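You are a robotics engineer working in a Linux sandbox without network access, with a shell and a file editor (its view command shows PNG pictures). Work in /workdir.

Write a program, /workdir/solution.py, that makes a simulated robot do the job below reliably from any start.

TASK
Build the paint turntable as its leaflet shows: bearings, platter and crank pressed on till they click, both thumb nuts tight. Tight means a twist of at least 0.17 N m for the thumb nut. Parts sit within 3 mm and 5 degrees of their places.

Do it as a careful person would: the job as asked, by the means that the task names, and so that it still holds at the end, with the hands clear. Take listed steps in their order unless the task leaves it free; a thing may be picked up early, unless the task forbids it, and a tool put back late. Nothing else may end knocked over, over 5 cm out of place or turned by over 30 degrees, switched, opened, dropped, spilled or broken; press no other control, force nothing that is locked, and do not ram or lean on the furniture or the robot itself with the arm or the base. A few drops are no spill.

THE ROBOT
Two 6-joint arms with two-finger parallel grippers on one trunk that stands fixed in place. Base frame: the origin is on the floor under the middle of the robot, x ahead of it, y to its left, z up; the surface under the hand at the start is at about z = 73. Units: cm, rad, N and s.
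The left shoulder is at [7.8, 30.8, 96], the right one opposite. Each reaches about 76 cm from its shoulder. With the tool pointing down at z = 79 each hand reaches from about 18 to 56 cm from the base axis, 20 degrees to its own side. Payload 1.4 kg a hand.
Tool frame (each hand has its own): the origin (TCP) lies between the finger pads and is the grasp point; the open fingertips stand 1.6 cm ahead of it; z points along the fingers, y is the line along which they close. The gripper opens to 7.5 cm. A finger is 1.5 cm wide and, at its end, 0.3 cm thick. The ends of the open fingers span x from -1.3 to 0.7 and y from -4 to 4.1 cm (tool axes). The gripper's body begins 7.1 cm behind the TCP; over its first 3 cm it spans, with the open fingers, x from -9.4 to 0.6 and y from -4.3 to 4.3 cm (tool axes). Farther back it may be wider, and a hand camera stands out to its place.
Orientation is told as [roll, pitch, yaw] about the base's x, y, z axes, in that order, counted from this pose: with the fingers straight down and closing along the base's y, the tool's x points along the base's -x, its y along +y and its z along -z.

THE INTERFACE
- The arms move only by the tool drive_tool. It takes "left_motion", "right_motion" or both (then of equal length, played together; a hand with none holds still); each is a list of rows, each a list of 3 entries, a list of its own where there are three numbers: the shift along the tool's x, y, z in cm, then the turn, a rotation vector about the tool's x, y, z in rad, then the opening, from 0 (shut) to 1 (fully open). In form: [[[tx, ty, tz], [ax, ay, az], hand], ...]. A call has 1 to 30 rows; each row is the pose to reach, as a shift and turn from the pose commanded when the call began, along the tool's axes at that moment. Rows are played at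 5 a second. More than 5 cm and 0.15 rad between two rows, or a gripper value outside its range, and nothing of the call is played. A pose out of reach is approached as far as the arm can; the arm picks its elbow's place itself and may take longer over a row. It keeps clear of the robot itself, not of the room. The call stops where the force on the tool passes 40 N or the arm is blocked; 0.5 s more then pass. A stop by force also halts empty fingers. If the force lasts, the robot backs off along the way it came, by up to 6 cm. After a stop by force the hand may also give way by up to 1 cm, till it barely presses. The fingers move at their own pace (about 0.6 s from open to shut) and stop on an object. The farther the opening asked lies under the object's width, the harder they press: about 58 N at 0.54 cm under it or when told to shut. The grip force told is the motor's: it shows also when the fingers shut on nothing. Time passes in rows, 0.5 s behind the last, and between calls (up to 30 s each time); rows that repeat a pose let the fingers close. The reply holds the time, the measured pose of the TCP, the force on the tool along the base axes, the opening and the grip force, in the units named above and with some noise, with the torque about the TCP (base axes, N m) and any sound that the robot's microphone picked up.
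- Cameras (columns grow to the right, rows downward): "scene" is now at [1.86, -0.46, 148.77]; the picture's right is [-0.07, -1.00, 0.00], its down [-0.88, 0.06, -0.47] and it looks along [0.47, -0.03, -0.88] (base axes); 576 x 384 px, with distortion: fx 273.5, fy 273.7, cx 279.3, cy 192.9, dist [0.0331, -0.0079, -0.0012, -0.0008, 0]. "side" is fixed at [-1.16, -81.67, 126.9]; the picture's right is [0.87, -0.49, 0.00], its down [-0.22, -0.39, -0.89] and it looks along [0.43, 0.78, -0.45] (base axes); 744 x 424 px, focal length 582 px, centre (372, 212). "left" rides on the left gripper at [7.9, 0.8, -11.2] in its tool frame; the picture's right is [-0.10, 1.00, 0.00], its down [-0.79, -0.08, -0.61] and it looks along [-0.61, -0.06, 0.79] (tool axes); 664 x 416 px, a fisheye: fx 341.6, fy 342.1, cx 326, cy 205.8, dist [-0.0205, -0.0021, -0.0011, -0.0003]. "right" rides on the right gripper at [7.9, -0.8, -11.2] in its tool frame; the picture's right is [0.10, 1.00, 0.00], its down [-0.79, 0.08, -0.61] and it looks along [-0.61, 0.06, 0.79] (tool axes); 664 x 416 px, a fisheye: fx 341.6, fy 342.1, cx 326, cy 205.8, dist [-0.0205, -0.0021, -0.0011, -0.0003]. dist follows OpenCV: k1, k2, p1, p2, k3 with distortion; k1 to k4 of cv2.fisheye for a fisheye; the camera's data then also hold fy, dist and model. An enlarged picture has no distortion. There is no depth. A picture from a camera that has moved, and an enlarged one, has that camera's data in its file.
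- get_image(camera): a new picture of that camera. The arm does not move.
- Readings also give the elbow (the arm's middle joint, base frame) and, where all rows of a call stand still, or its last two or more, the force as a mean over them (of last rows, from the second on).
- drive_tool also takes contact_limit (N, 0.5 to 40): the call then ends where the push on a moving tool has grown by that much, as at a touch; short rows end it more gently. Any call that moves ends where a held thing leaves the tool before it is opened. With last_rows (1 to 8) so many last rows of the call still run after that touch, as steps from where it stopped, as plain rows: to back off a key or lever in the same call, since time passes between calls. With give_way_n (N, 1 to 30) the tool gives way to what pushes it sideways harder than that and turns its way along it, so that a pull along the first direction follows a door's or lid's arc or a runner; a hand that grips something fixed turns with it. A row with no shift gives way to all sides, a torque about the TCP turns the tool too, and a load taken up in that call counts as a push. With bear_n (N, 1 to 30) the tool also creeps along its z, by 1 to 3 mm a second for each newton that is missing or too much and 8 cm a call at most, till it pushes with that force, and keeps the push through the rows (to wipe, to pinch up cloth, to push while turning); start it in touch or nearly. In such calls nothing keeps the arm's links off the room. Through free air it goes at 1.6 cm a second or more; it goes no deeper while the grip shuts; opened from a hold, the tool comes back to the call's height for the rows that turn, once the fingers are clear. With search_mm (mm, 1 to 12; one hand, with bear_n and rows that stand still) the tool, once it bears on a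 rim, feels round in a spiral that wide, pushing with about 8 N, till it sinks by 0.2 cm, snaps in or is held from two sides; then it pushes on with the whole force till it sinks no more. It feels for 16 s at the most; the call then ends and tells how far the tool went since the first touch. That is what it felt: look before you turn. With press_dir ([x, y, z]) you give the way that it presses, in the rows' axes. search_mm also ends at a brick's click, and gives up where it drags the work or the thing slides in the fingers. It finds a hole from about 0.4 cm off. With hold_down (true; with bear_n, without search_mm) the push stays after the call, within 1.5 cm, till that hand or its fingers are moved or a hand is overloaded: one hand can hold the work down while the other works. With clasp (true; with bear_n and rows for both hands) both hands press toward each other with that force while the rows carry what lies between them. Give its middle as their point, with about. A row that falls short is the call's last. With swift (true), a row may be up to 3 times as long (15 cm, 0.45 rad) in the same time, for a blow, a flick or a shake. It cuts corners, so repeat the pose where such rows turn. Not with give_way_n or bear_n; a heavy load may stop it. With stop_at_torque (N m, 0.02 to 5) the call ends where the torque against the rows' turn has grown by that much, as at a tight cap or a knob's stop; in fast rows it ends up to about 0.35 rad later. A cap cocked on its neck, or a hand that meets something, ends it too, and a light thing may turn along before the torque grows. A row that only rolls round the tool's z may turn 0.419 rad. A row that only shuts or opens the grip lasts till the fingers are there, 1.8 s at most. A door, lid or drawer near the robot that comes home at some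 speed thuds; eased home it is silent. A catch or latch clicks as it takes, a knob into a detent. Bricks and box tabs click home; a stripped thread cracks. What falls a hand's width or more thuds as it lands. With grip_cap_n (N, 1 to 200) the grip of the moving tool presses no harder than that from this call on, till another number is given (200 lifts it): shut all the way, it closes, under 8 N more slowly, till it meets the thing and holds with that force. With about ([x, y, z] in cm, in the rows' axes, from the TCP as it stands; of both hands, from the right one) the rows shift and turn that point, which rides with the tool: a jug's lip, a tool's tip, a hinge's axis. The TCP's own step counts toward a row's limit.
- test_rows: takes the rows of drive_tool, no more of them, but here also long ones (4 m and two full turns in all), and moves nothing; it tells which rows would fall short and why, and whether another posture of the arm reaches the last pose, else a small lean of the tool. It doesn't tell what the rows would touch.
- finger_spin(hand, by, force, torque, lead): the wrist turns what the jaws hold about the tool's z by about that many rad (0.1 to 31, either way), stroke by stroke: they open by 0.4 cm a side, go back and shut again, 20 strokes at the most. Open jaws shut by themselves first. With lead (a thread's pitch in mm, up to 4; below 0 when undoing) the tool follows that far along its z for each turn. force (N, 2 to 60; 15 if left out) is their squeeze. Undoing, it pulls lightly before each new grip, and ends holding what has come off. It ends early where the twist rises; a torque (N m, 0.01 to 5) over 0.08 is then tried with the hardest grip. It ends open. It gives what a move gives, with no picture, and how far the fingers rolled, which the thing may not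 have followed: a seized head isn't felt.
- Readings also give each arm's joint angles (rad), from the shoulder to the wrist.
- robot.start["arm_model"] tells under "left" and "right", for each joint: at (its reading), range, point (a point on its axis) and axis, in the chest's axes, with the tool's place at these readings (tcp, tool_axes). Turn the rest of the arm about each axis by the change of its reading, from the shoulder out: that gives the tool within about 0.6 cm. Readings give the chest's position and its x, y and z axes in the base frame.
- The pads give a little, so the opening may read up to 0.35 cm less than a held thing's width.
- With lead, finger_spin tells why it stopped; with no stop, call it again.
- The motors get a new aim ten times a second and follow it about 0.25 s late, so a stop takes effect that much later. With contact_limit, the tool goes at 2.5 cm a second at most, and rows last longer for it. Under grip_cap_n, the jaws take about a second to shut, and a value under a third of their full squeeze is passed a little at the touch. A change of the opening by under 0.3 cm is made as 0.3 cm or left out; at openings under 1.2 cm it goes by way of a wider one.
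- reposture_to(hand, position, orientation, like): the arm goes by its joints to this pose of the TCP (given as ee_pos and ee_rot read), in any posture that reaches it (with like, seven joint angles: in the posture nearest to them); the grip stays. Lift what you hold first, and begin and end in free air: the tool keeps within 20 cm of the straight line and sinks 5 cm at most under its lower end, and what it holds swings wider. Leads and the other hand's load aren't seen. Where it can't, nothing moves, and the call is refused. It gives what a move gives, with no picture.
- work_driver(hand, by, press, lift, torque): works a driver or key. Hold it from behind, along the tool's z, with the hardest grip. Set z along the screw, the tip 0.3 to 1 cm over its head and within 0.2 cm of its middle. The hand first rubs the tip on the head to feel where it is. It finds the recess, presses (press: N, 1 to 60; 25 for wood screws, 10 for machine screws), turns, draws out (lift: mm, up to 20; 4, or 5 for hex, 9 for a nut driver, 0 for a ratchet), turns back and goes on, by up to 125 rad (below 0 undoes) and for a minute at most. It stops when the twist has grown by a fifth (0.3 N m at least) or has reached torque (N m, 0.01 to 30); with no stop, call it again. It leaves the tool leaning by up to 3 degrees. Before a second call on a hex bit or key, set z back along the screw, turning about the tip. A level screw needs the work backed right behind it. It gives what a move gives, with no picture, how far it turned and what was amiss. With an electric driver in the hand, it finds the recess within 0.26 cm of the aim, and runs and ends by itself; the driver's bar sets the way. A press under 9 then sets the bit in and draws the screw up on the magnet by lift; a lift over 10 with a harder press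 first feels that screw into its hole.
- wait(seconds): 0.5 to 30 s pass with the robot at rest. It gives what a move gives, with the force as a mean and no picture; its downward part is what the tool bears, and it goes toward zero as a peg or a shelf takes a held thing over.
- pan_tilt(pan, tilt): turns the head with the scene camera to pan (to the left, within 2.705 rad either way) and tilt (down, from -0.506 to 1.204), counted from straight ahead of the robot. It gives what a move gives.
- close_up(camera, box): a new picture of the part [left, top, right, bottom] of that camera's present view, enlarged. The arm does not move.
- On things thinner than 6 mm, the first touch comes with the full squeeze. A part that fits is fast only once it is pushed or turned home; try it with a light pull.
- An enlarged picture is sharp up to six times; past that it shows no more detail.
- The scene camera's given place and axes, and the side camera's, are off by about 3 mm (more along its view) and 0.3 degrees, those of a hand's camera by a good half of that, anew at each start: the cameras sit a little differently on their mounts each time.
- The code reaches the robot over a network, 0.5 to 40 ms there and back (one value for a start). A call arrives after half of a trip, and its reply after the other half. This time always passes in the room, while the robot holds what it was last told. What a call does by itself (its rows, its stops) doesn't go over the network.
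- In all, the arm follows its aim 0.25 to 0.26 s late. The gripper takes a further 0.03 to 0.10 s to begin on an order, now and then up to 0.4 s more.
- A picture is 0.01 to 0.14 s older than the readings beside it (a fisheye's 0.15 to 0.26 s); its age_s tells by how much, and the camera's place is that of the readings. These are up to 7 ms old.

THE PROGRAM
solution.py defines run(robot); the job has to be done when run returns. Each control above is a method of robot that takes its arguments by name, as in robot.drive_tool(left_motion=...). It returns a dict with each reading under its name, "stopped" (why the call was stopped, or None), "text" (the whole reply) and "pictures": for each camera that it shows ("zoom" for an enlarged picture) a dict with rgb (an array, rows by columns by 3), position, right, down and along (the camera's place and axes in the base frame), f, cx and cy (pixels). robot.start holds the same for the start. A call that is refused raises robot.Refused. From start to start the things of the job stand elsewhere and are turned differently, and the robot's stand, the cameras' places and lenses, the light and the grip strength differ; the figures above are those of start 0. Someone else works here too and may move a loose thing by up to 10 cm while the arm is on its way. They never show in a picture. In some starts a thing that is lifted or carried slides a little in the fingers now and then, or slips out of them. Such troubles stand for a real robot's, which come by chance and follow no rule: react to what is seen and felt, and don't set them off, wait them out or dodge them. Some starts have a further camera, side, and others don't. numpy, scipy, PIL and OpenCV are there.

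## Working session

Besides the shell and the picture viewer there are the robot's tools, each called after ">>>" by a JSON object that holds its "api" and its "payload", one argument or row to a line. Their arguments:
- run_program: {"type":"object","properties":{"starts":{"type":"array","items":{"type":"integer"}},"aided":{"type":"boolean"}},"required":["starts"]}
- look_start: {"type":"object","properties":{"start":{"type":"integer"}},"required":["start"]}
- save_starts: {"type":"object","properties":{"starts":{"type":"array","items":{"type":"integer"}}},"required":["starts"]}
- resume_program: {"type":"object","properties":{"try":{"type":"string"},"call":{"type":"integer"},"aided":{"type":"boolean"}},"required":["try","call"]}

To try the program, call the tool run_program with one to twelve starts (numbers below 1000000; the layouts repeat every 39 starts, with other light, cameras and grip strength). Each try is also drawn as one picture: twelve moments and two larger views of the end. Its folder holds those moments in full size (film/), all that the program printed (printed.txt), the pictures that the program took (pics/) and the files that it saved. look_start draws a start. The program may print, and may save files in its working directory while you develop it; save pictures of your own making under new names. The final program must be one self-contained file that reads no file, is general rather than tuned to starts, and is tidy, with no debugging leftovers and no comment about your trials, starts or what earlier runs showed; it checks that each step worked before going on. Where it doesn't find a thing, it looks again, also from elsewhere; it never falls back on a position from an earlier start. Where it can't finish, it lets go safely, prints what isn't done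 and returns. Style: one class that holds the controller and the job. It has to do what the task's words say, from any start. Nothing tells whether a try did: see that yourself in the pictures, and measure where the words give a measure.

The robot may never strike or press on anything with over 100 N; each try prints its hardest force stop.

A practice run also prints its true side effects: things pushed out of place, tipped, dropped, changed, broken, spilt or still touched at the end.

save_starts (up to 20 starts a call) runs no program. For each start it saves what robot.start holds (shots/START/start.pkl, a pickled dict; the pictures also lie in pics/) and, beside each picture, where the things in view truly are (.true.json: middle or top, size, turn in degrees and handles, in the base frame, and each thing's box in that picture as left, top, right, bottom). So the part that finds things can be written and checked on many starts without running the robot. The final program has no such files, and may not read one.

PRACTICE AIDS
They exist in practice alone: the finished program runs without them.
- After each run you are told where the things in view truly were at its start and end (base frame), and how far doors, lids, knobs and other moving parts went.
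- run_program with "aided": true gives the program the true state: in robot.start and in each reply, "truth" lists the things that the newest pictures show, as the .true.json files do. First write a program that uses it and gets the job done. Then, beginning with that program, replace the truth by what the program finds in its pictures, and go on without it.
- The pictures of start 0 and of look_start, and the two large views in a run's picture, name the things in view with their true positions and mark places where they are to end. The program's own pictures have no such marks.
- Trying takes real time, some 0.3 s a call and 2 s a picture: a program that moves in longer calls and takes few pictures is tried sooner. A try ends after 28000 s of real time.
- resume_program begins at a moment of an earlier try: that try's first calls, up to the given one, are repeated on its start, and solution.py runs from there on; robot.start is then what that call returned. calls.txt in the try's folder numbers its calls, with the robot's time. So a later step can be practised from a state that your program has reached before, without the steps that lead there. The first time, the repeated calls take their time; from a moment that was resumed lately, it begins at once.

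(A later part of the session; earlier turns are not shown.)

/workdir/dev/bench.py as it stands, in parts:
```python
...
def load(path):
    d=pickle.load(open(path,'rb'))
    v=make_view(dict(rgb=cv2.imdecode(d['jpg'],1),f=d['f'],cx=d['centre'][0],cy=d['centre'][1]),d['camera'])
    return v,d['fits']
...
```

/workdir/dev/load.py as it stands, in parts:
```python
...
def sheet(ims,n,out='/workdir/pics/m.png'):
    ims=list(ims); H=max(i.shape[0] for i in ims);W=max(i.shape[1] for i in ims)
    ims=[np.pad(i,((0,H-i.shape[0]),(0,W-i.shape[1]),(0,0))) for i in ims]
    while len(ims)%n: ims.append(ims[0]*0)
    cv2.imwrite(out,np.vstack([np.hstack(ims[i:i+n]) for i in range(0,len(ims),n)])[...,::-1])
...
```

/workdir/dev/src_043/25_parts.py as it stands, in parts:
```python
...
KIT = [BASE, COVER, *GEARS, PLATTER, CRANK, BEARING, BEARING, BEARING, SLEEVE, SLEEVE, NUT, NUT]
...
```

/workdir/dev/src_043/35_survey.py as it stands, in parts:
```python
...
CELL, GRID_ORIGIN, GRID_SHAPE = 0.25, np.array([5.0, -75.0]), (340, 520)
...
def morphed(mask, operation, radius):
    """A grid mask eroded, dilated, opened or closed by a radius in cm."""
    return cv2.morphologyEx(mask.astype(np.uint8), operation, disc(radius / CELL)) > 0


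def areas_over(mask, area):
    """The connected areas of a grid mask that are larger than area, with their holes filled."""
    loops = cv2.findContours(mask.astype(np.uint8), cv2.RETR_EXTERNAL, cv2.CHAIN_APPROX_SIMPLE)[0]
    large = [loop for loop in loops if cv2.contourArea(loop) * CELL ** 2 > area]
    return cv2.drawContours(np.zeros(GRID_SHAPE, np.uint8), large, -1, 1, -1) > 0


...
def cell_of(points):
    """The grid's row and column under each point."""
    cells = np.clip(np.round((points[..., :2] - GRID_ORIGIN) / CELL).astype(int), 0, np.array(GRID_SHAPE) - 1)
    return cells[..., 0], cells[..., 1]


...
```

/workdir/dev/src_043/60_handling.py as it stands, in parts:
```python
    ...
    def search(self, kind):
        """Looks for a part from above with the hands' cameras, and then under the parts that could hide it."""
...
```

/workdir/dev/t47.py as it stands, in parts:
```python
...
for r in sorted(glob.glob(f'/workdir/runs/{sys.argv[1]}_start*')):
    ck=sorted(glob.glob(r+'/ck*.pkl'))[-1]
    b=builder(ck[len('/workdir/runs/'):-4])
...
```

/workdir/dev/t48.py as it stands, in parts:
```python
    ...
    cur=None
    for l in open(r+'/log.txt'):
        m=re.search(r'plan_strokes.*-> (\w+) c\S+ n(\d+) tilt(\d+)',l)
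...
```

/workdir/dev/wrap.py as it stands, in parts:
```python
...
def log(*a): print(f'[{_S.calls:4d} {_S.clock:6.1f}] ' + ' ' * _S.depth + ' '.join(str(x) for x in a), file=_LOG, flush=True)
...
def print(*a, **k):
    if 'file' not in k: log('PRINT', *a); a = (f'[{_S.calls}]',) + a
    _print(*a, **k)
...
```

```bash
cd /workdir && cat dev/wrap.py | head -120; cat dev/load.py | head -40; cat dev/t20.py
```

```text
# ======================= dev wrapper =======================
import pickle, os, sys, time, traceback, functools
np.set_printoptions(precision=2, suppress=True, linewidth=200)
_LOG = open('log.txt', 'w'); _S = SimpleNamespace(calls=0, clock=0, depth=0, b=None, pic=0, view=None, truth=None)
def log(*a): print(f'[{_S.calls:4d} {_S.clock:6.1f}] ' + ' ' * _S.depth + ' '.join(str(x) for x in a), file=_LOG, flush=True)
class _Robot:
    def __init__(s, r): s.r = r; s.start = r.start; s.Refused = r.Refused
    def __getattr__(s, n):
        f = getattr(s.r, n)
        def g(**k):
            _S.calls += 1; rep = f(**k); _S.clock = rep.get('clock', _S.clock)
            if n != 'close_up': _S.widths = (getattr(_S, 'widths', []) + [(rep.get('right_grip_width'), rep.get('left_grip_width'))])[-4:]
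            if rep.get('truth'): _S.truth = rep['truth']
            if n != 'close_up':
                extra = [l for l in rep['text'].split('\n') if l.strip() and not l.startswith(('left_', 'right_', 'clock', 'chest', 'head', 'stops so far', 'right joints allow', 'left joints allow'))]
                if rep.get('stopped') or extra or n not in ('drive_tool', 'wait'): log('  >', n, rep.get('stopped'), ' / '.join(extra)[:400])
            return rep
        return g
def _gam(im): return (255 * (np.clip(im, 0, 255) / 255) ** .8).astype(np.uint8)
_fit = fit
def fit(view, guesses, patches, reach, spread, blockers=()):
    m = _fit(view, guesses, patches, reach, spread, blockers)
    if hasattr(view, 'n'):
        d = twist(inv(guesses[0]) @ m.place)
        log(f'fit pic{view.n} score {m.score:.2f} n {m.count} d(mm) {d[:3]*10} (deg) {d[3:]/DEG} at {m.place[:3,3]} lean {lean(m.place)/DEG:.1f}')
        mask = np.zeros(view.image.shape[:2], np.uint8)
        for pl, pc in blockers: paint(view, pl, pc, mask)
        for p in pixels(view, outline(view, m.place, patches, mask)[0]):
            cv2.circle(view.drawn, tuple(np.round(p * 16).astype(int)), 10, (255, 0, 255), -1, cv2.LINE_AA, 4)
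        cv2.imwrite(f'v{view.n:03d}.jpg', view.drawn[..., ::-1])
        view.fits.append(dict(guesses=guesses, reach=reach, spread=spread, blockers=blockers, patches=patches, place=m.place, score=m.score))
        pickle.dump(dict(jpg=view.jpg, camera=view.camera, f=view.f, centre=view.centre, fits=view.fits), open(f'v{view.n:03d}.pkl', 'wb'))
    return m
_look = Builder.look
def _look2(self, arm, point, radius):
    raw = {}; cu = self.robot.close_up
    class R:
        def close_up(s, **k): r = cu(**k); raw['p'] = r['pictures']['zoom']; return r
        def wait(s, **k): return keep.wait(**k)
    keep = self.robot; self.robot = R()
    try: v = _look(self, arm, point, radius)
    finally: self.robot = keep
    v.n = _S.calls; v.drawn = _gam(v.image); v.fits = []; v.jpg = cv2.imencode('.jpg', raw['p']['rgb'], [1, 97])[1]
    cv2.imwrite(f'v{v.n:03d}.jpg', v.drawn[..., ::-1])
    return v
Builder.look = _look2
def _short(x):
    if isinstance(x, SimpleNamespace) and hasattr(x, 'width') and hasattr(x, 'cost'): return '%s %s c%.1f w%.1f o%.1f tilt%.0f at %s lean %.0f' % (x.arm.name, x.part.kind.name, x.cost, x.width, x.opening, np.arccos(-x.tool[2, 2]) / DEG, x.part.place[:3, 3], lean(x.part.place) / DEG)
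    if isinstance(x, SimpleNamespace) and hasattr(x, 'holds'): return '%s c%.1f n%d tilt%.0f' % (x.arm.name, x.cost, len(x.holds), np.arccos(-x.holds[0][2, 2]) / DEG)
    if isinstance(x, SimpleNamespace): return getattr(x, 'name', None) or getattr(getattr(x, 'kind', None), 'name', None) or 'ns'
    if callable(x): return 'f'
    if isinstance(x, np.ndarray): return str(x[:3, 3]) if x.shape == (4, 4) else str(x) if x.size < 8 else 'arr'
    if isinstance(x, (list, tuple)): return '[' + ','.join(_short(y) for y in x[:3]) + ']'
    return f'{x:.2f}' if isinstance(x, float) else str(x)[:30]
def _trace(name):
    f = getattr(Builder, name)
    def g(self, *a, **k):
        head = name + '(' + ', '.join(_short(x) for x in a if name not in ('observe', 'sink', 'push', 'push_home') or not isinstance(x, np.ndarray)) + ')'; leaf = name in LEAF; c0 = _S.calls
        if not leaf: log(head)
        _S.depth += 1
        try: r = f(self, *a, **k)
        except Exception as e:
            log('!!', name, type(e).__name__, e, 'w0', getattr(_S, 'widths', '')) if not getattr(e, 'told', 0) else None; e.told = 1; raise
        finally: _S.depth -= 1
        tail = ''
        if a and hasattr(a[0], 'read'):
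            arm = a[0]; t = self.tool_of(arm)
            tail = (f"tcp {t[:3,3]} " if name in ('glide', 'travel', 'wiggle', 'anchor', 'lower') else '') + f"w {arm.width} F {self.reply[arm.name+'_wrist_force']}"
            if name == 'close_in': tail += f' d(mm) {(apply(t,PAD)-a[1])*10}'
            if name == 'twist_on': tail += f' tip {apply(t, [0, 0, 1.6]) - a[1]}'
            if name == 'glide': e = twist(inv(a[1]) @ t); tail += f' err(mm) {(t-a[1])[:3,3]*10} deg {e[3:]/DEG}'
            if name == 'nudge': tail += f' pulses {_S.calls-c0} d(mm) {(apply(t,a[1])-a[2])*10} brk {arm.breakaway[3:]/DEG}'
            if name == 'travel': tail += f' q {arm.read/DEG} miss {(arm.read-a[1])/DEG}'
            if name == 'calibrate': tail = f'offset {arm.offset/DEG} mount {arm.mount[:3,3]} origin {arm.origin} base {self.base.place[:3,3]} {heading(self.base.place)/DEG:.1f} fr {arm.friction/DEG} sag {arm.sag/DEG}'
            if arm.held and self.base and name in ('lower', 'line_up', 'observe', 'sink', 'push'):
                base = r[0] if name in ('line_up', 'observe') else getattr(_S, 'base', self.base.place); _S.base = base
                l = inv(base) @ t @ arm.grip; tail += f' part {l[:3,3]} lean {lean(l)/DEG:.1f} hd {heading(l)/DEG:.1f}'
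        if name == 'inspect': tail = f'seat {a[1].part.seat[2,3]:.2f} base {r[:3,3]} {heading(r)/DEG:.1f} w {a[0].width}'; r0, r = r, None
        if name in ('survey', 'collect'): tail = 'missing ' + ','.join(k.name for k in self.missing()) + (f' base {self.base.place[:3,3]} {heading(self.base.place)/DEG:.1f}' if name == 'survey' else '')
        if name == 'carry_out': checkpoint(self)
        if leaf or name in TAIL: log(head if leaf else '=' + name, '' if r is None or name in ('observe', 'line_up') else '-> ' + _short(r), tail)
        return r0 if name == 'inspect' else r
    setattr(Builder, name, g)
LEAF = {'glide', 'nudge', 'travel', 'lower', 'push', 'sink', 'observe', 'plan_strokes', 'twist_on', 'wiggle', 'inspect', 'plan_put_down', 'anchor'}
TAIL = {'calibrate', 'survey', 'collect', 'close_in'}
QUIET = set('listen take_readings tool_of speeds_of play paced follow path_through obstacles heights pushing look assembly set_base check_hold look_at_work see_grip see_base see_part rise scene_view loose fitted relax settle parked park hover own_fingers missing view_from_above nearly_seated seating_costs grip_costs plan put_down_poses stroke persist build prepare see_seat'.split())
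_print = print
def print(*a, **k):
    if 'file' not in k: log('PRINT', *a); a = (f'[{_S.calls}]',) + a
    _print(*a, **k)
for _n in list(vars(Builder)):
    if not _n.startswith('_') and _n not in QUIET and callable(getattr(Builder, _n)): _trace(_n)
_KINDS = {k.name: k for k in KIT}
class _P(pickle.Pickler):
    def persistent_id(s, o): return o.name if any(o is k for k in KIT) else None
class _U(pickle.Unpickler):
    def persistent_load(s, n): return _KINDS[n]
def checkpoint(b):
    d = {k: v for k, v in vars(b).items() if k not in ('robot', 'troubles')}
    d['lenses'] = {n: dict(p, rgb=np.zeros(p['rgb'].shape[:2] + (0,), np.uint8)) for n, p in d['lenses'].items()}
    _P(open(f'ck{_S.calls:04d}.pkl', 'wb')).dump(d); log('CHECKPOINT', _S.calls)
def restore(robot, path):
    b = Builder.__new__(Builder); vars(b).update(_U(open(path, 'rb')).load()); b.robot = _Robot(robot); _S.calls = int(path[-8:-4]); return b
def truth(b, name, arm=None):
    r = b.robot.get_image(camera=(arm or b.arms[0]).name)
    for t in r.get('truth') or []:
        if name in t['name']: log('TRUTH', {k: v for k, v in t.items() if k not in ('box', 'size')})
def where(b, arm, base, tag=''):
    t = b.tool_of(arm); l = inv(base) @ t
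    log(tag, 'tip', apply(l, [0, 0, 1.6]), 'lean', round(180 - lean(l) / DEG, 1), 'F', b.reply[arm.name + '_wrist_force'], 'T', b.reply[arm.name + '_wrist_torque'], 'w', arm.width, 'aim-read', (arm.aim - arm.read) / DEG)
def side(b, point, r=4.0, cam='side'):
    p = b.lenses[cam]; c = apply(inv(camera_of(p)), point); u = np.array([p['cx'], p['cy']]) + p['f'] * c[:2] / c[2]; h = r * p['f'] / c[2]
    z = b.robot.close_up(camera=cam, box=[int(u[0] - 1.5 * h), int(u[1] - h), int(u[0] + 1.5 * h), int(u[1] + h)])['pictures']['zoom']
    cv2.imwrite(f's{_S.calls:03d}.jpg', _gam(z['rgb'])[..., ::-1])
def check(b, arm, base, step):
    v = b.look_at_work(arm); keep = arm.grip.copy(), b.base.place.copy()
    b.see_grip(arm, v, 0.2); base = b.see_base(arm, v, base, 0.4, [0.1, 0.1, 0.1, 0.005, 0.005, 0.005])
    l = inv(base) @ b.tool_of(arm) @ arm.grip; d = l[:3, 3] - [step.seat[0, 3], 0, 0]; ray = (inv(base) @ v.camera)[:3, 3] - l[:3, 3]; ray /= norm(ray)
import glob,pickle,time,sys,os
for _f in sorted(glob.glob('/workdir/src/*.py')): exec(compile(open(_f).read(),_f,'exec')) if os.path.basename(_f)<'50' else None
exec(compile(''.join(open(_f).read() for _f in sorted(glob.glob('/workdir/src/[5-9]*.py'))),'cls','exec'))
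sys.path.insert(0,'/workdir')
from summ2 import things_of
np.set_printoptions(precision=2,suppress=True,linewidth=170)
def dec(p):
    p=dict(p); p['rgb']=cv2.imdecode(p['png'],1); return p
def rec_of(s): return pickle.load(open(sorted(glob.glob(f'/workdir/runs/01[5-9]_start{s}/rec.pkl'))[-1],'rb'))
def gam(im): return (255*(np.clip(im,0,255)/255)**.8).astype(np.uint8)
def dots(im,u,col=(255,0,255),r=10):
    for p in u:
        if np.abs(p).max()<5000: cv2.circle(im,tuple(np.round(p*16).astype(int)),r,col,-1,cv2.LINE_AA,4)
    return im
def crop(view,place,patches,size=360,hidden=None,text='',grow=1.3):
    u=pixels(view,outline(view,place,patches)[0])
    if len(u)==0: u=np.array([[0,0],view.image.shape[1::-1]])
    c=(u.min(0)+u.max(0))/2; s=(u.max(0)-u.min(0)).max()*grow+10; sc=size/s
    M=np.array([[sc,0,size/2-c[0]*sc],[0,sc,size/2-c[1]*sc]])
    im=cv2.warpAffine(gam(view.image),M,(size,size),flags=cv2.INTER_CUBIC)
    u=pixels(view,outline(view,place,patches,hidden)[0]); dots(im,u*sc+M[:,2],r=8)
    for i,t in enumerate(text.split('\n')): cv2.putText(im,t,(3,13+14*i),0,.42,(0,0,0),3);cv2.putText(im,t,(3,13+14*i),0,.42,(255,255,0),1)
    return im
def sheet(ims,n,out='/workdir/pics/m.png'):
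    ims=list(ims); H=max(i.shape[0] for i in ims);W=max(i.shape[1] for i in ims)
    ims=[np.pad(i,((0,H-i.shape[0]),(0,W-i.shape[1]),(0,0))) for i in ims]
    while len(ims)%n: ims.append(ims[0]*0)
    cv2.imwrite(out,np.vstack([np.hstack(ims[i:i+n]) for i in range(0,len(ims),n)])[...,::-1])
import json
def scenes(run):
    out=[]
    for f in sorted(glob.glob(f'/workdir/runs/{run}/pics/*zoom.json'),key=lambda f:int(os.path.basename(f).split('_')[0])):
        j=json.load(open(f))
        if j['position'][2]>140: out.append(f)
    return [out[i:i+6] for i in range(0,len(out),6)]
def pic(f): return dict(json.load(open(f)),rgb=cv2.imread(f[:-4]+'png')[...,::-1])
def scene(run,k): return mosaic([pic(f) for f in scenes(run)[k]])
def around(v,p,r=6,size=360):
    u=pixels(v,apply(inv(v.camera),p)); s=size/2/(r*v.f/norm(v.camera[:3,3]-p))
    return cv2.warpAffine(gam(v.image),np.array([[s,0,size/2-u[0]*s],[0,s,size/2-u[1]*s]]),(size,size),flags=cv2.INTER_CUBIC)
# offline planning of the whole job on a layout
exec(open('/workdir/dev/load.py').read())
class R:
    def __init__(s, st): s.start = st; s.Refused = KeyError
for s in map(int, sys.argv[1:]):
    st = pickle.load(open(f'/workdir/shots/{s}/start.pkl', 'rb')); st.setdefault('text', '')
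    b = Builder(R(st)); f = f'/workdir/dev/sv{s}.pkl'; t0 = time.time()
    if not os.path.exists(f):
        v = mosaic([dec(p) for p in rec_of(s)['tiles']]); b.scene_view = lambda *a: v; b.survey()
        pickle.dump(([(KIT.index(p.kind), p.place) for p in [b.base] + b.parts], b.clutter, b.bare), open(f, 'wb'))
    P, b.clutter, b.bare = pickle.load(open(f, 'rb')); P = [SimpleNamespace(kind=KIT[k], place=p, seat=None) for k, p in P]; b.base, b.parts = P[0], P[1:]
    for a in b.arms: a.read = PARK.copy()
    o = f'{s}:'
    for step in b.steps:
        o += ' ' + step.kind.name[:2]
        if not b.loose(step.kind): o += '-'; continue
        for k in range(3):
            plan = min((b.plan(p, step) for p in b.loose(step.kind)), key=lambda p: p.cost)
            if np.isfinite(plan.cost): o += f'{plan.arm.name[0].upper()}{plan.cost:.0f}' 
            if plan.cost < 30: break
            pl = min((b.plan(p) for p in b.loose(step.kind)), key=lambda p: p.cost)
            if np.isinf(pl.cost): o += '[UNREACH]'; break
            a = pl.arm; a.held, a.span, a.grip = pl.part, pl.width, squared(step.kind, inv(pl.tool) @ pl.part.place, apply(inv(pl.part.place) @ pl.tool, PAD)); a.read = solve_joints(a, pl.tool)[0][0]
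            try: t = b.plan_put_down(a, step)
            except Setback: o += '[NOROOM]'; a.held = None; break
            p = t @ a.grip; a.held = None; a.read = PARK.copy()
            o += f'[{a.name[0]}{pl.cost:.0f} w{pl.width:.1f} l{lean(p)/DEG:.0f}]'; pl.part.place = p if lean(p) > step.kind.hold.settles + .09 else pose((*p[:2, 3], TABLE)) @ spin(heading(inv(swung(p)) @ p))
        if step.kind is COVER: b.fixtures.append((plan.part.place, COVER_REST))
        plan.part.seat = step.seat; step.part = plan.part; b.set_base(b.base.place)
        if step.kind is NUT:
            try: q = b.plan_strokes(step); o += f'/{q.arm.name[0]}{q.cost:.0f}n{len(q.holds)}t{np.arccos(-q.holds[0][2,2])/DEG:.0f}'
            except Setback: o += '/NOSTROKE'
    print(o, f'{time.time()-t0:.0f}s', flush=True)
```

```bash
cd /workdir && cat src/50_control.py
```

```text
HEAD_POSES = 2 * [(-0.12, 1.04), (-0.12, 1.12), (0.1, 1.0), (-0.3, 1.0), (-0.12, 0.96)]
CROWDED = 45  # a grip that costs more would touch something
STROKE_STEP, STROKE_OPENING = 7.5 * DEG, 3.8
# How much the shoulder lifts and the elbow folds halfway through a journey, from no detour to the widest.
ARCHES = [(0, 0), (0.06, 0), (0.12, 0.03), (0.2, 0.05), (0.2, 0.2), (0.1, -0.15), (0.32, 0.1), (0.1, -0.3), (0.45, 0.3)]
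THREADED = 1.5  # turns after which a nut cannot be lifted off
PROOFS = 2  # in so many separate grips a nut has to show its twist


class Setback(Exception):
    """A step did not work and may be tried again."""


class Builder:
    """Controls both arms and carries out the job."""

    def __init__(self, robot):
        self.robot, self.step = robot, None
        self.clicked, self.owed = False, 0  # whether the present step has had its click, and how many are still due
        self.troubles = (Setback, robot.Refused, ValueError, cv2.error)
        self.arms = [make_arm(name, robot.start) for name in ('right', 'left')]
        self.take_readings(robot.start)
        self.lenses = robot.start['pictures']
        for arm in self.arms:
            arm.mount = inv(self.tool_of(arm)) @ camera_of(self.lenses[arm.name])
        self.base, self.parts, self.fixtures = None, [], []
        self.tried, self.absent = [], []  # in the present step: the grips tried, and the parts that were not found
        self.clutter, self.bare = np.zeros(GRID_SHAPE), None
        self.steps = [SimpleNamespace(kind=kind, seat=pose((x, 0, z)), entry=entry, part=None, done=False,
                                      doubted=False, turns=0.0, idle=[], twists=[], proofs=0)
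                      for kind, x, z, entry in LEAFLET]

    # ------------------------------------------------------------ moving

    def listen(self, reply):
        """Counts the clicks; a push fit that pops out has to click once more."""
        self.clicked |= 'snap' in reply['text']
        self.owed += reply['text'].count('pop') - reply['text'].count('snap')

    def take_readings(self, reply):
        """Notes a reply's sounds and readings; the tool's pose gives the joint angles finer than they are read."""
        self.reply = reply
        self.listen(reply)
        for arm in self.arms:
            turn = Rotation.from_euler('xyz', reply[arm.name + '_ee_rot']) * Rotation.from_rotvec((0, np.pi, 0))
            tool = pose(reply[arm.name + '_ee_pos'] + arm.origin, turn.as_rotvec())
            arm.read = solve_joints(arm, tool, np.array(reply[arm.name + '_joint angles'])[JOINTS])[0][0]
            arm.width = reply[arm.name + '_grip_width']

    def tool_of(self, arm):
        """Where the tool truly is, by the readings and the calibration."""
        return forward(arm, arm.read + arm.offset)[0]

    def speeds_of(self, arm, point):
        """How a point that rides with the tool shifts and turns with each joint."""
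        tool, jacobian = forward(arm, arm.read + arm.offset)
        jacobian[:3] += np.cross(jacobian[3:], point - tool[:3, 3], axis=0)
        return jacobian

    def play(self, arm, aims, opening=None, squeeze=FULL_GRIP):
        """Commands the joint angles of each row in turn."""
        if opening is not None:
            arm.opening = float(np.clip(opening, 0, 7.5))
        options, arm.squeeze = {} if squeeze == arm.squeeze else {'grip_cap_n': squeeze}, squeeze
        for first in range(0, len(aims), 30):
            chunk = np.clip(aims[first:first + 30], *arm.stops.T)
            steps = [twist(step) for step in inv(forward(arm, arm.aim)[0]) @ forward(arm, chunk)[0]]
            rows = [[step[:3].tolist(), step[3:].tolist(), arm.opening / 7.5] for step in steps]
            self.take_readings(self.robot.drive_tool(**{arm.name + '_motion': rows}, **options))
            if self.reply['stopped'] or 'out of reach' in self.reply['text']:
                arm.aim = arm.read.copy()
                arm.berth = min(arm.berth + 0.4 * ("robot's body" in self.reply['text']), 1.6)
                raise Setback(f"the {arm.name} arm stopped: {self.reply['stopped'] or 'out of reach'}")
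            arm.aim = chunk[-1]

    def paced(self, arm, aims, speed):
        """Rows from the present aim through these aims, easing in and out, with the tool no faster than speed."""
        aims = np.array([arm.aim, *aims])
        tools = forward(arm, aims)[0]
        shifts = norm(np.diff(tools[:, :3, 3], axis=0), axis=1)
        turns = Rotation.from_matrix(tools[1:, :3, :3] @ tools[:-1, :3, :3].transpose(0, 2, 1)).magnitude()
        swings = np.abs(np.diff(aims, axis=0))[:, :5].max(1)
        cost = np.max([shifts / (0.2 * speed), turns / 0.125, swings / (0.009 * speed)], 0)
        cost = np.r_[0, np.cumsum(cost + 1e-9)]
        count = int(cost[-1] + 1) + (cost[-1] > 1.5)
        steps = np.minimum(1, np.minimum(np.arange(1, count + 1), np.arange(count, 0, -1)) / 2)
        marks = np.cumsum(steps) / steps.sum() * cost[-1]
        return list(np.array([np.interp(marks, cost, joint) for joint in aims.T]).T)

    def follow(self, arm, path, speed, opening=None, free=True):
        """Takes the joints along a path, aiming ahead by what friction and sag hold back, and learns these if free."""
        way = np.sign(np.gradient(path, axis=0)) * (np.ptp(path, axis=0) > 0.15 * DEG)
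        aims = path + arm.sag + way * arm.friction
        self.play(arm, self.paced(arm, aims, speed) + [aims[-1]], opening)
        if free:
            miss = np.clip(path[-1] - arm.read, -DEG, DEG) * (np.abs(path[-1] - path[len(path) // 2]) > 0.5 * DEG)
            arm.sag += 0.4 * miss
            arm.friction += 0.12 * miss * way[-1]

    def path_through(self, arm, tools):
        """Joint readings that take the tool from where it is through these poses, or as near to them as it gets."""
        path, room = solve_joints(arm, tools, arm.read, arm.offset)
        path[0] = arm.read
        for k in np.flatnonzero(room[1:] < -0.02) + 1:
            path[k] = nearest_joints(arm, tools[k], path[k - 1])
        return path

    def glide(self, arm, tool, speed=8.0, opening=None, free=True):
        """Moves the tool along a straight line."""
        self.follow(arm, self.path_through(arm, between(self.tool_of(arm), tool, 7)), speed, opening, free)

    def rise(self, arm, height=HOVER, speed=10.0):
        self.glide(arm, lifted(self.tool_of(arm), height), speed, free=False)

    def settle(self, arm):
        """Waits till the arm stands still."""
        for _ in range(4):
            before = self.tool_of(arm)
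            self.take_readings(self.robot.wait(seconds=0.5))
            if norm((self.tool_of(arm) - before)[:3, 3]) < 0.1:
                return

    def relax(self, arm, opening=None, rows=1):
        """Aims at where the arm is, so that it presses on nothing."""
        self.play(arm, self.paced(arm, [arm.read + arm.sag], 12) + [arm.read + arm.sag] * rows, opening)

    def anchor(self, arm):
        """Makes the robot's aim known again after a stop, by sending the arm to where it is."""
        self.settle(arm)
        arm.aim = arm.read.copy()
        self.take_readings(self.robot.reposture_to(
            hand=arm.name, position=self.reply[arm.name + '_ee_pos'], orientation=self.reply[arm.name + '_ee_rot'],
            like=self.reply[arm.name + '_joint angles']))

    def heights(self, without=None):
        """The height map of all that stands on the table."""
        absent = [without] + [arm.held for arm in self.arms]
        things = [part for part in [self.base, *self.parts] if all(part is not other for other in absent)]
        return raised(self.clutter, solids_of(things) + self.fixtures)

    def obstacles(self, without=None):
        return widened(self.heights(without))

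    def parked(self, arm):
        return np.abs(arm.read - PARK).max() < 0.1

    def park(self, arms):
        for arm in arms:
            if not self.parked(arm):
                self.travel(arm, PARK)

    def travel(self, arm, goal, opening=None):
        """Goes by the joints to a pose, arching over what stands in between; the other arm makes room first."""
        if goal is not PARK:
            self.park([other for other in self.arms if other is not arm])
        if opening and opening < arm.width - 0.5:
            self.play(arm, [arm.aim], opening)
        shares = np.linspace(0, 1, 31)[:, None]
        path = straight = arm.read + shares * (goal - arm.read)
        if self.bare is not None:
            points, obstacles, best = hand_points(opening or arm.width), self.obstacles(), -np.inf
            if arm.held:
                points = np.vstack([points, apply(arm.grip, skin(arm.held.kind.bulk, 1.0))])
            for lift, fold in ARCHES:
                arch = straight + np.sin(np.pi * shares) ** 0.6 * [0, -lift, fold, 0, 0, 0]
                distances, heights = gaps(obstacles, forward(arm, arch + arm.offset)[0], points)
                room = np.minimum(np.minimum(distances, heights - 1).min(1), 1 + 2 * platform_gaps(arm, arch, points))
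                wanted = np.minimum(2.5, np.minimum(room[0] + 8 * shares, room[-1] + 8 - 8 * shares)[:, 0])
                spare = (room - wanted)[1:-1].min()
                if spare > best + 0.05:
                    path, best = arch, spare
                if spare > -0.1:
                    break
        self.follow(arm, path, 20, opening)

    def hover(self, arm, tool, height, guess=None, opening=None):
        """Travels to so high above a tool pose."""
        self.travel(arm, solve_joints(arm, lifted(tool, height), guess, arm.offset)[0][0], opening)

    def nudge(self, arm, point, target, turn=None, lever=1, tolerance=0.03):
        """Brings a point of the tool over a target by pulses of the wrist, which friction turns into fine steps.

        Over means on the arc along which the shoulder alone lowers it. turn is a wanted turn about the vertical,
        which counts as a shift at the end of lever.
        """
        first, joints = self.tool_of(arm), [3, 4] if turn is None else [3, 4, 5]
        wanted = before = None
        for _ in range(8):
            tool = self.tool_of(arm)
            now = apply(tool, point)
            speeds = self.speeds_of(arm, now)
            onto_level = np.c_[np.eye(2), -speeds[:2, 1] / speeds[2, 1]]
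            error, effect = onto_level @ (target - now), onto_level @ speeds[:3, joints]
            if turn is not None:
                error = np.r_[error, lever * (turn - twist(tool @ inv(first))[5])]
                effect = np.vstack([effect, lever * speeds[5, joints]])
            if wanted is not None:
                gone = np.linalg.solve(effect, before - error)
                arm.breakaway[joints] += np.clip(np.sign(wanted) * (wanted - gone), -0.15 * DEG, 0.15 * DEG)
                arm.breakaway = np.clip(arm.breakaway, arm.friction, arm.friction + 1.2 * DEG)
            if norm(error) < tolerance:
                return
            wanted, before = np.linalg.solve(effect, error), error
            wanted *= np.abs(wanted) * norm(effect, axis=0) > 0.4 * tolerance
            pulse, centre = np.zeros(6), arm.read + arm.sag
            pulse[joints] = np.sign(wanted) * (arm.breakaway[joints] + np.minimum(np.abs(wanted) / 0.45, 2.2 * DEG))
            lead_in = self.paced(arm, [centre], 12) if np.abs(arm.aim - centre)[:3].max() > 0.4 * DEG else []
            self.play(arm, lead_in + [centre + pulse, centre + np.pad(wanted, (3, 3 - len(joints)))])

    def pushing(self, arm, point, force):
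        """The aim with which the arm, staying where it is, pushes down at a point with this force."""
        deflection = -force * self.speeds_of(arm, point)[2] / STIFFNESS
        return arm.read + arm.sag + deflection + np.clip(deflection, -arm.friction, arm.friction)

    def lower(self, arm, depth, force=0.0):
        """Lowers the tool by the shoulder alone, which leaves the wrist as it was set. Going up, it learns the sag."""
        speed = self.speeds_of(arm, self.tool_of(arm)[:3, 3])[2, 1]
        aim, goal = arm.read + arm.sag, arm.read[1] - depth / speed
        slack = (1 if depth >= 0 else -1) * abs(speed) * arm.friction[1]
        aim[1] -= (depth + slack) / speed + force * speed / STIFFNESS[1]
        self.play(arm, self.paced(arm, [aim], 3) + [aim])
        if depth < 0:
            arm.sag[1] += 0.7 * np.clip(goal - arm.read[1], -DEG, DEG)
```

```bash
cd /workdir && cat > dev/t50.py <<'EOF'
# table edge distance at the put-down spots of recent runs
exec(open('/workdir/dev/load.py').read())
import re
_K={k.name:k for k in KIT}
class U(pickle.Unpickler):
    def persistent_load(s,n): return _K[n]
ims=[]
for run in sorted(glob.glob('/workdir/runs/04[23]_start*')):
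    cks=sorted(glob.glob(run+'/ck*.pkl'))
    if not cks: continue
    d=U(open(cks[0],'rb')).load()
    bare=d['bare']; top=areas_over(bare,1000)
    top2=morphed(bare,cv2.MORPH_CLOSE,8)
    inland=cv2.distanceTransform(top2.astype(np.uint8),cv2.DIST_L2,5)*CELL
    out=[]
    im=np.dstack([bare*120+top2*60]*3).astype(np.uint8)
    im[d['clutter']>0]=(200,80,80)
    for l in open(run+'/log.txt'):
        m=re.search(r'plan_put_down\((\w+), ([^)]*)\) -> \[ *([-\d.]+) +([-\d.]+)',l)
        if m:
            p=np.array([float(m[3]),float(m[4])]); c=cell_of(p)
            out.append(f'{m[2][:6]}({p[0]:.0f},{p[1]:.0f}):{inland[c]:.0f}')
            cv2.circle(im,(int(c[1]),int(c[0])),5,(0,255,0),-1)
    print(run[-11:],' '.join(out))
    im=im[::-1,::-1].copy(); cv2.putText(im,run[-11:],(5,20),0,.7,(255,255,0),2); ims.append(cv2.resize(im,None,fx=.6,fy=.6))
sheet(ims,5)
EOF
python dev/t50.py
```

```text
042_start36 crank(37,-21):8
042_start38 yellow(52,10):10 crank(49,-24):17
042_start39 None(28,8):8 yellow(45,-5):20 crank(37,2):14 crank(42,5):11
042_start41 platte(57,18):7 platte(57,17):8 None(42,12):13 crank(42,-21):13
042_start42 None(35,-32):8 None(50,5):10 crank(53,-34):17
042_start43 None(35,12):7 None(40,8):12 platte(43,11):10 crank(40,-31):12 crank(44,-28):16
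042_start60 green (38,8):11 crank(33,-25):10
042_start62 yellow(39,17):8 cover(40,12):13 crank(55,-22):17
042_start65 cover(48,13):13 crank(42,-24):20
042_start72 thumb (35,-40):16 crank(29,-40):10 crank(39,-40):20
042_start73 platte(38,10):9 crank(42,-24):14
042_start84 crank(45,-26):20
043_start40 sleeve(49,-2):16 platte(40,5):7 crank(51,-26):17 crank(47,-29):14
043_start44 crank(36,-35):8 crank(37,-34):9
043_start46 crank(55,-37):8
043_start49 green (33,-39):4 green (34,-36):6 None(43,3):7 None(35,-3):6 None(42,3):8 None(35,-3):6 None(42,2):8 None(35,-2):6 None(42,3):8
043_start51 bearin(35,8):12 crank(38,8):12 None(45,-13):19
043_start52 crank(41,-15):22 crank(42,-14):20
043_start54 crank(53,-21):10 crank(45,-19):18
043_start56 crank(53,-34):12 crank(50,-29):15
043_start57 crank(56,-32):12 crank(48,-34):21
043_start58 crank(29,-27):10 crank(33,-28):14
043_start59 cover(32,-0):11 crank(36,-41):17 crank(46,-31):18 crank(50,-33):14
043_start74 crank(42,-31):14 crank(36,-34):8
```

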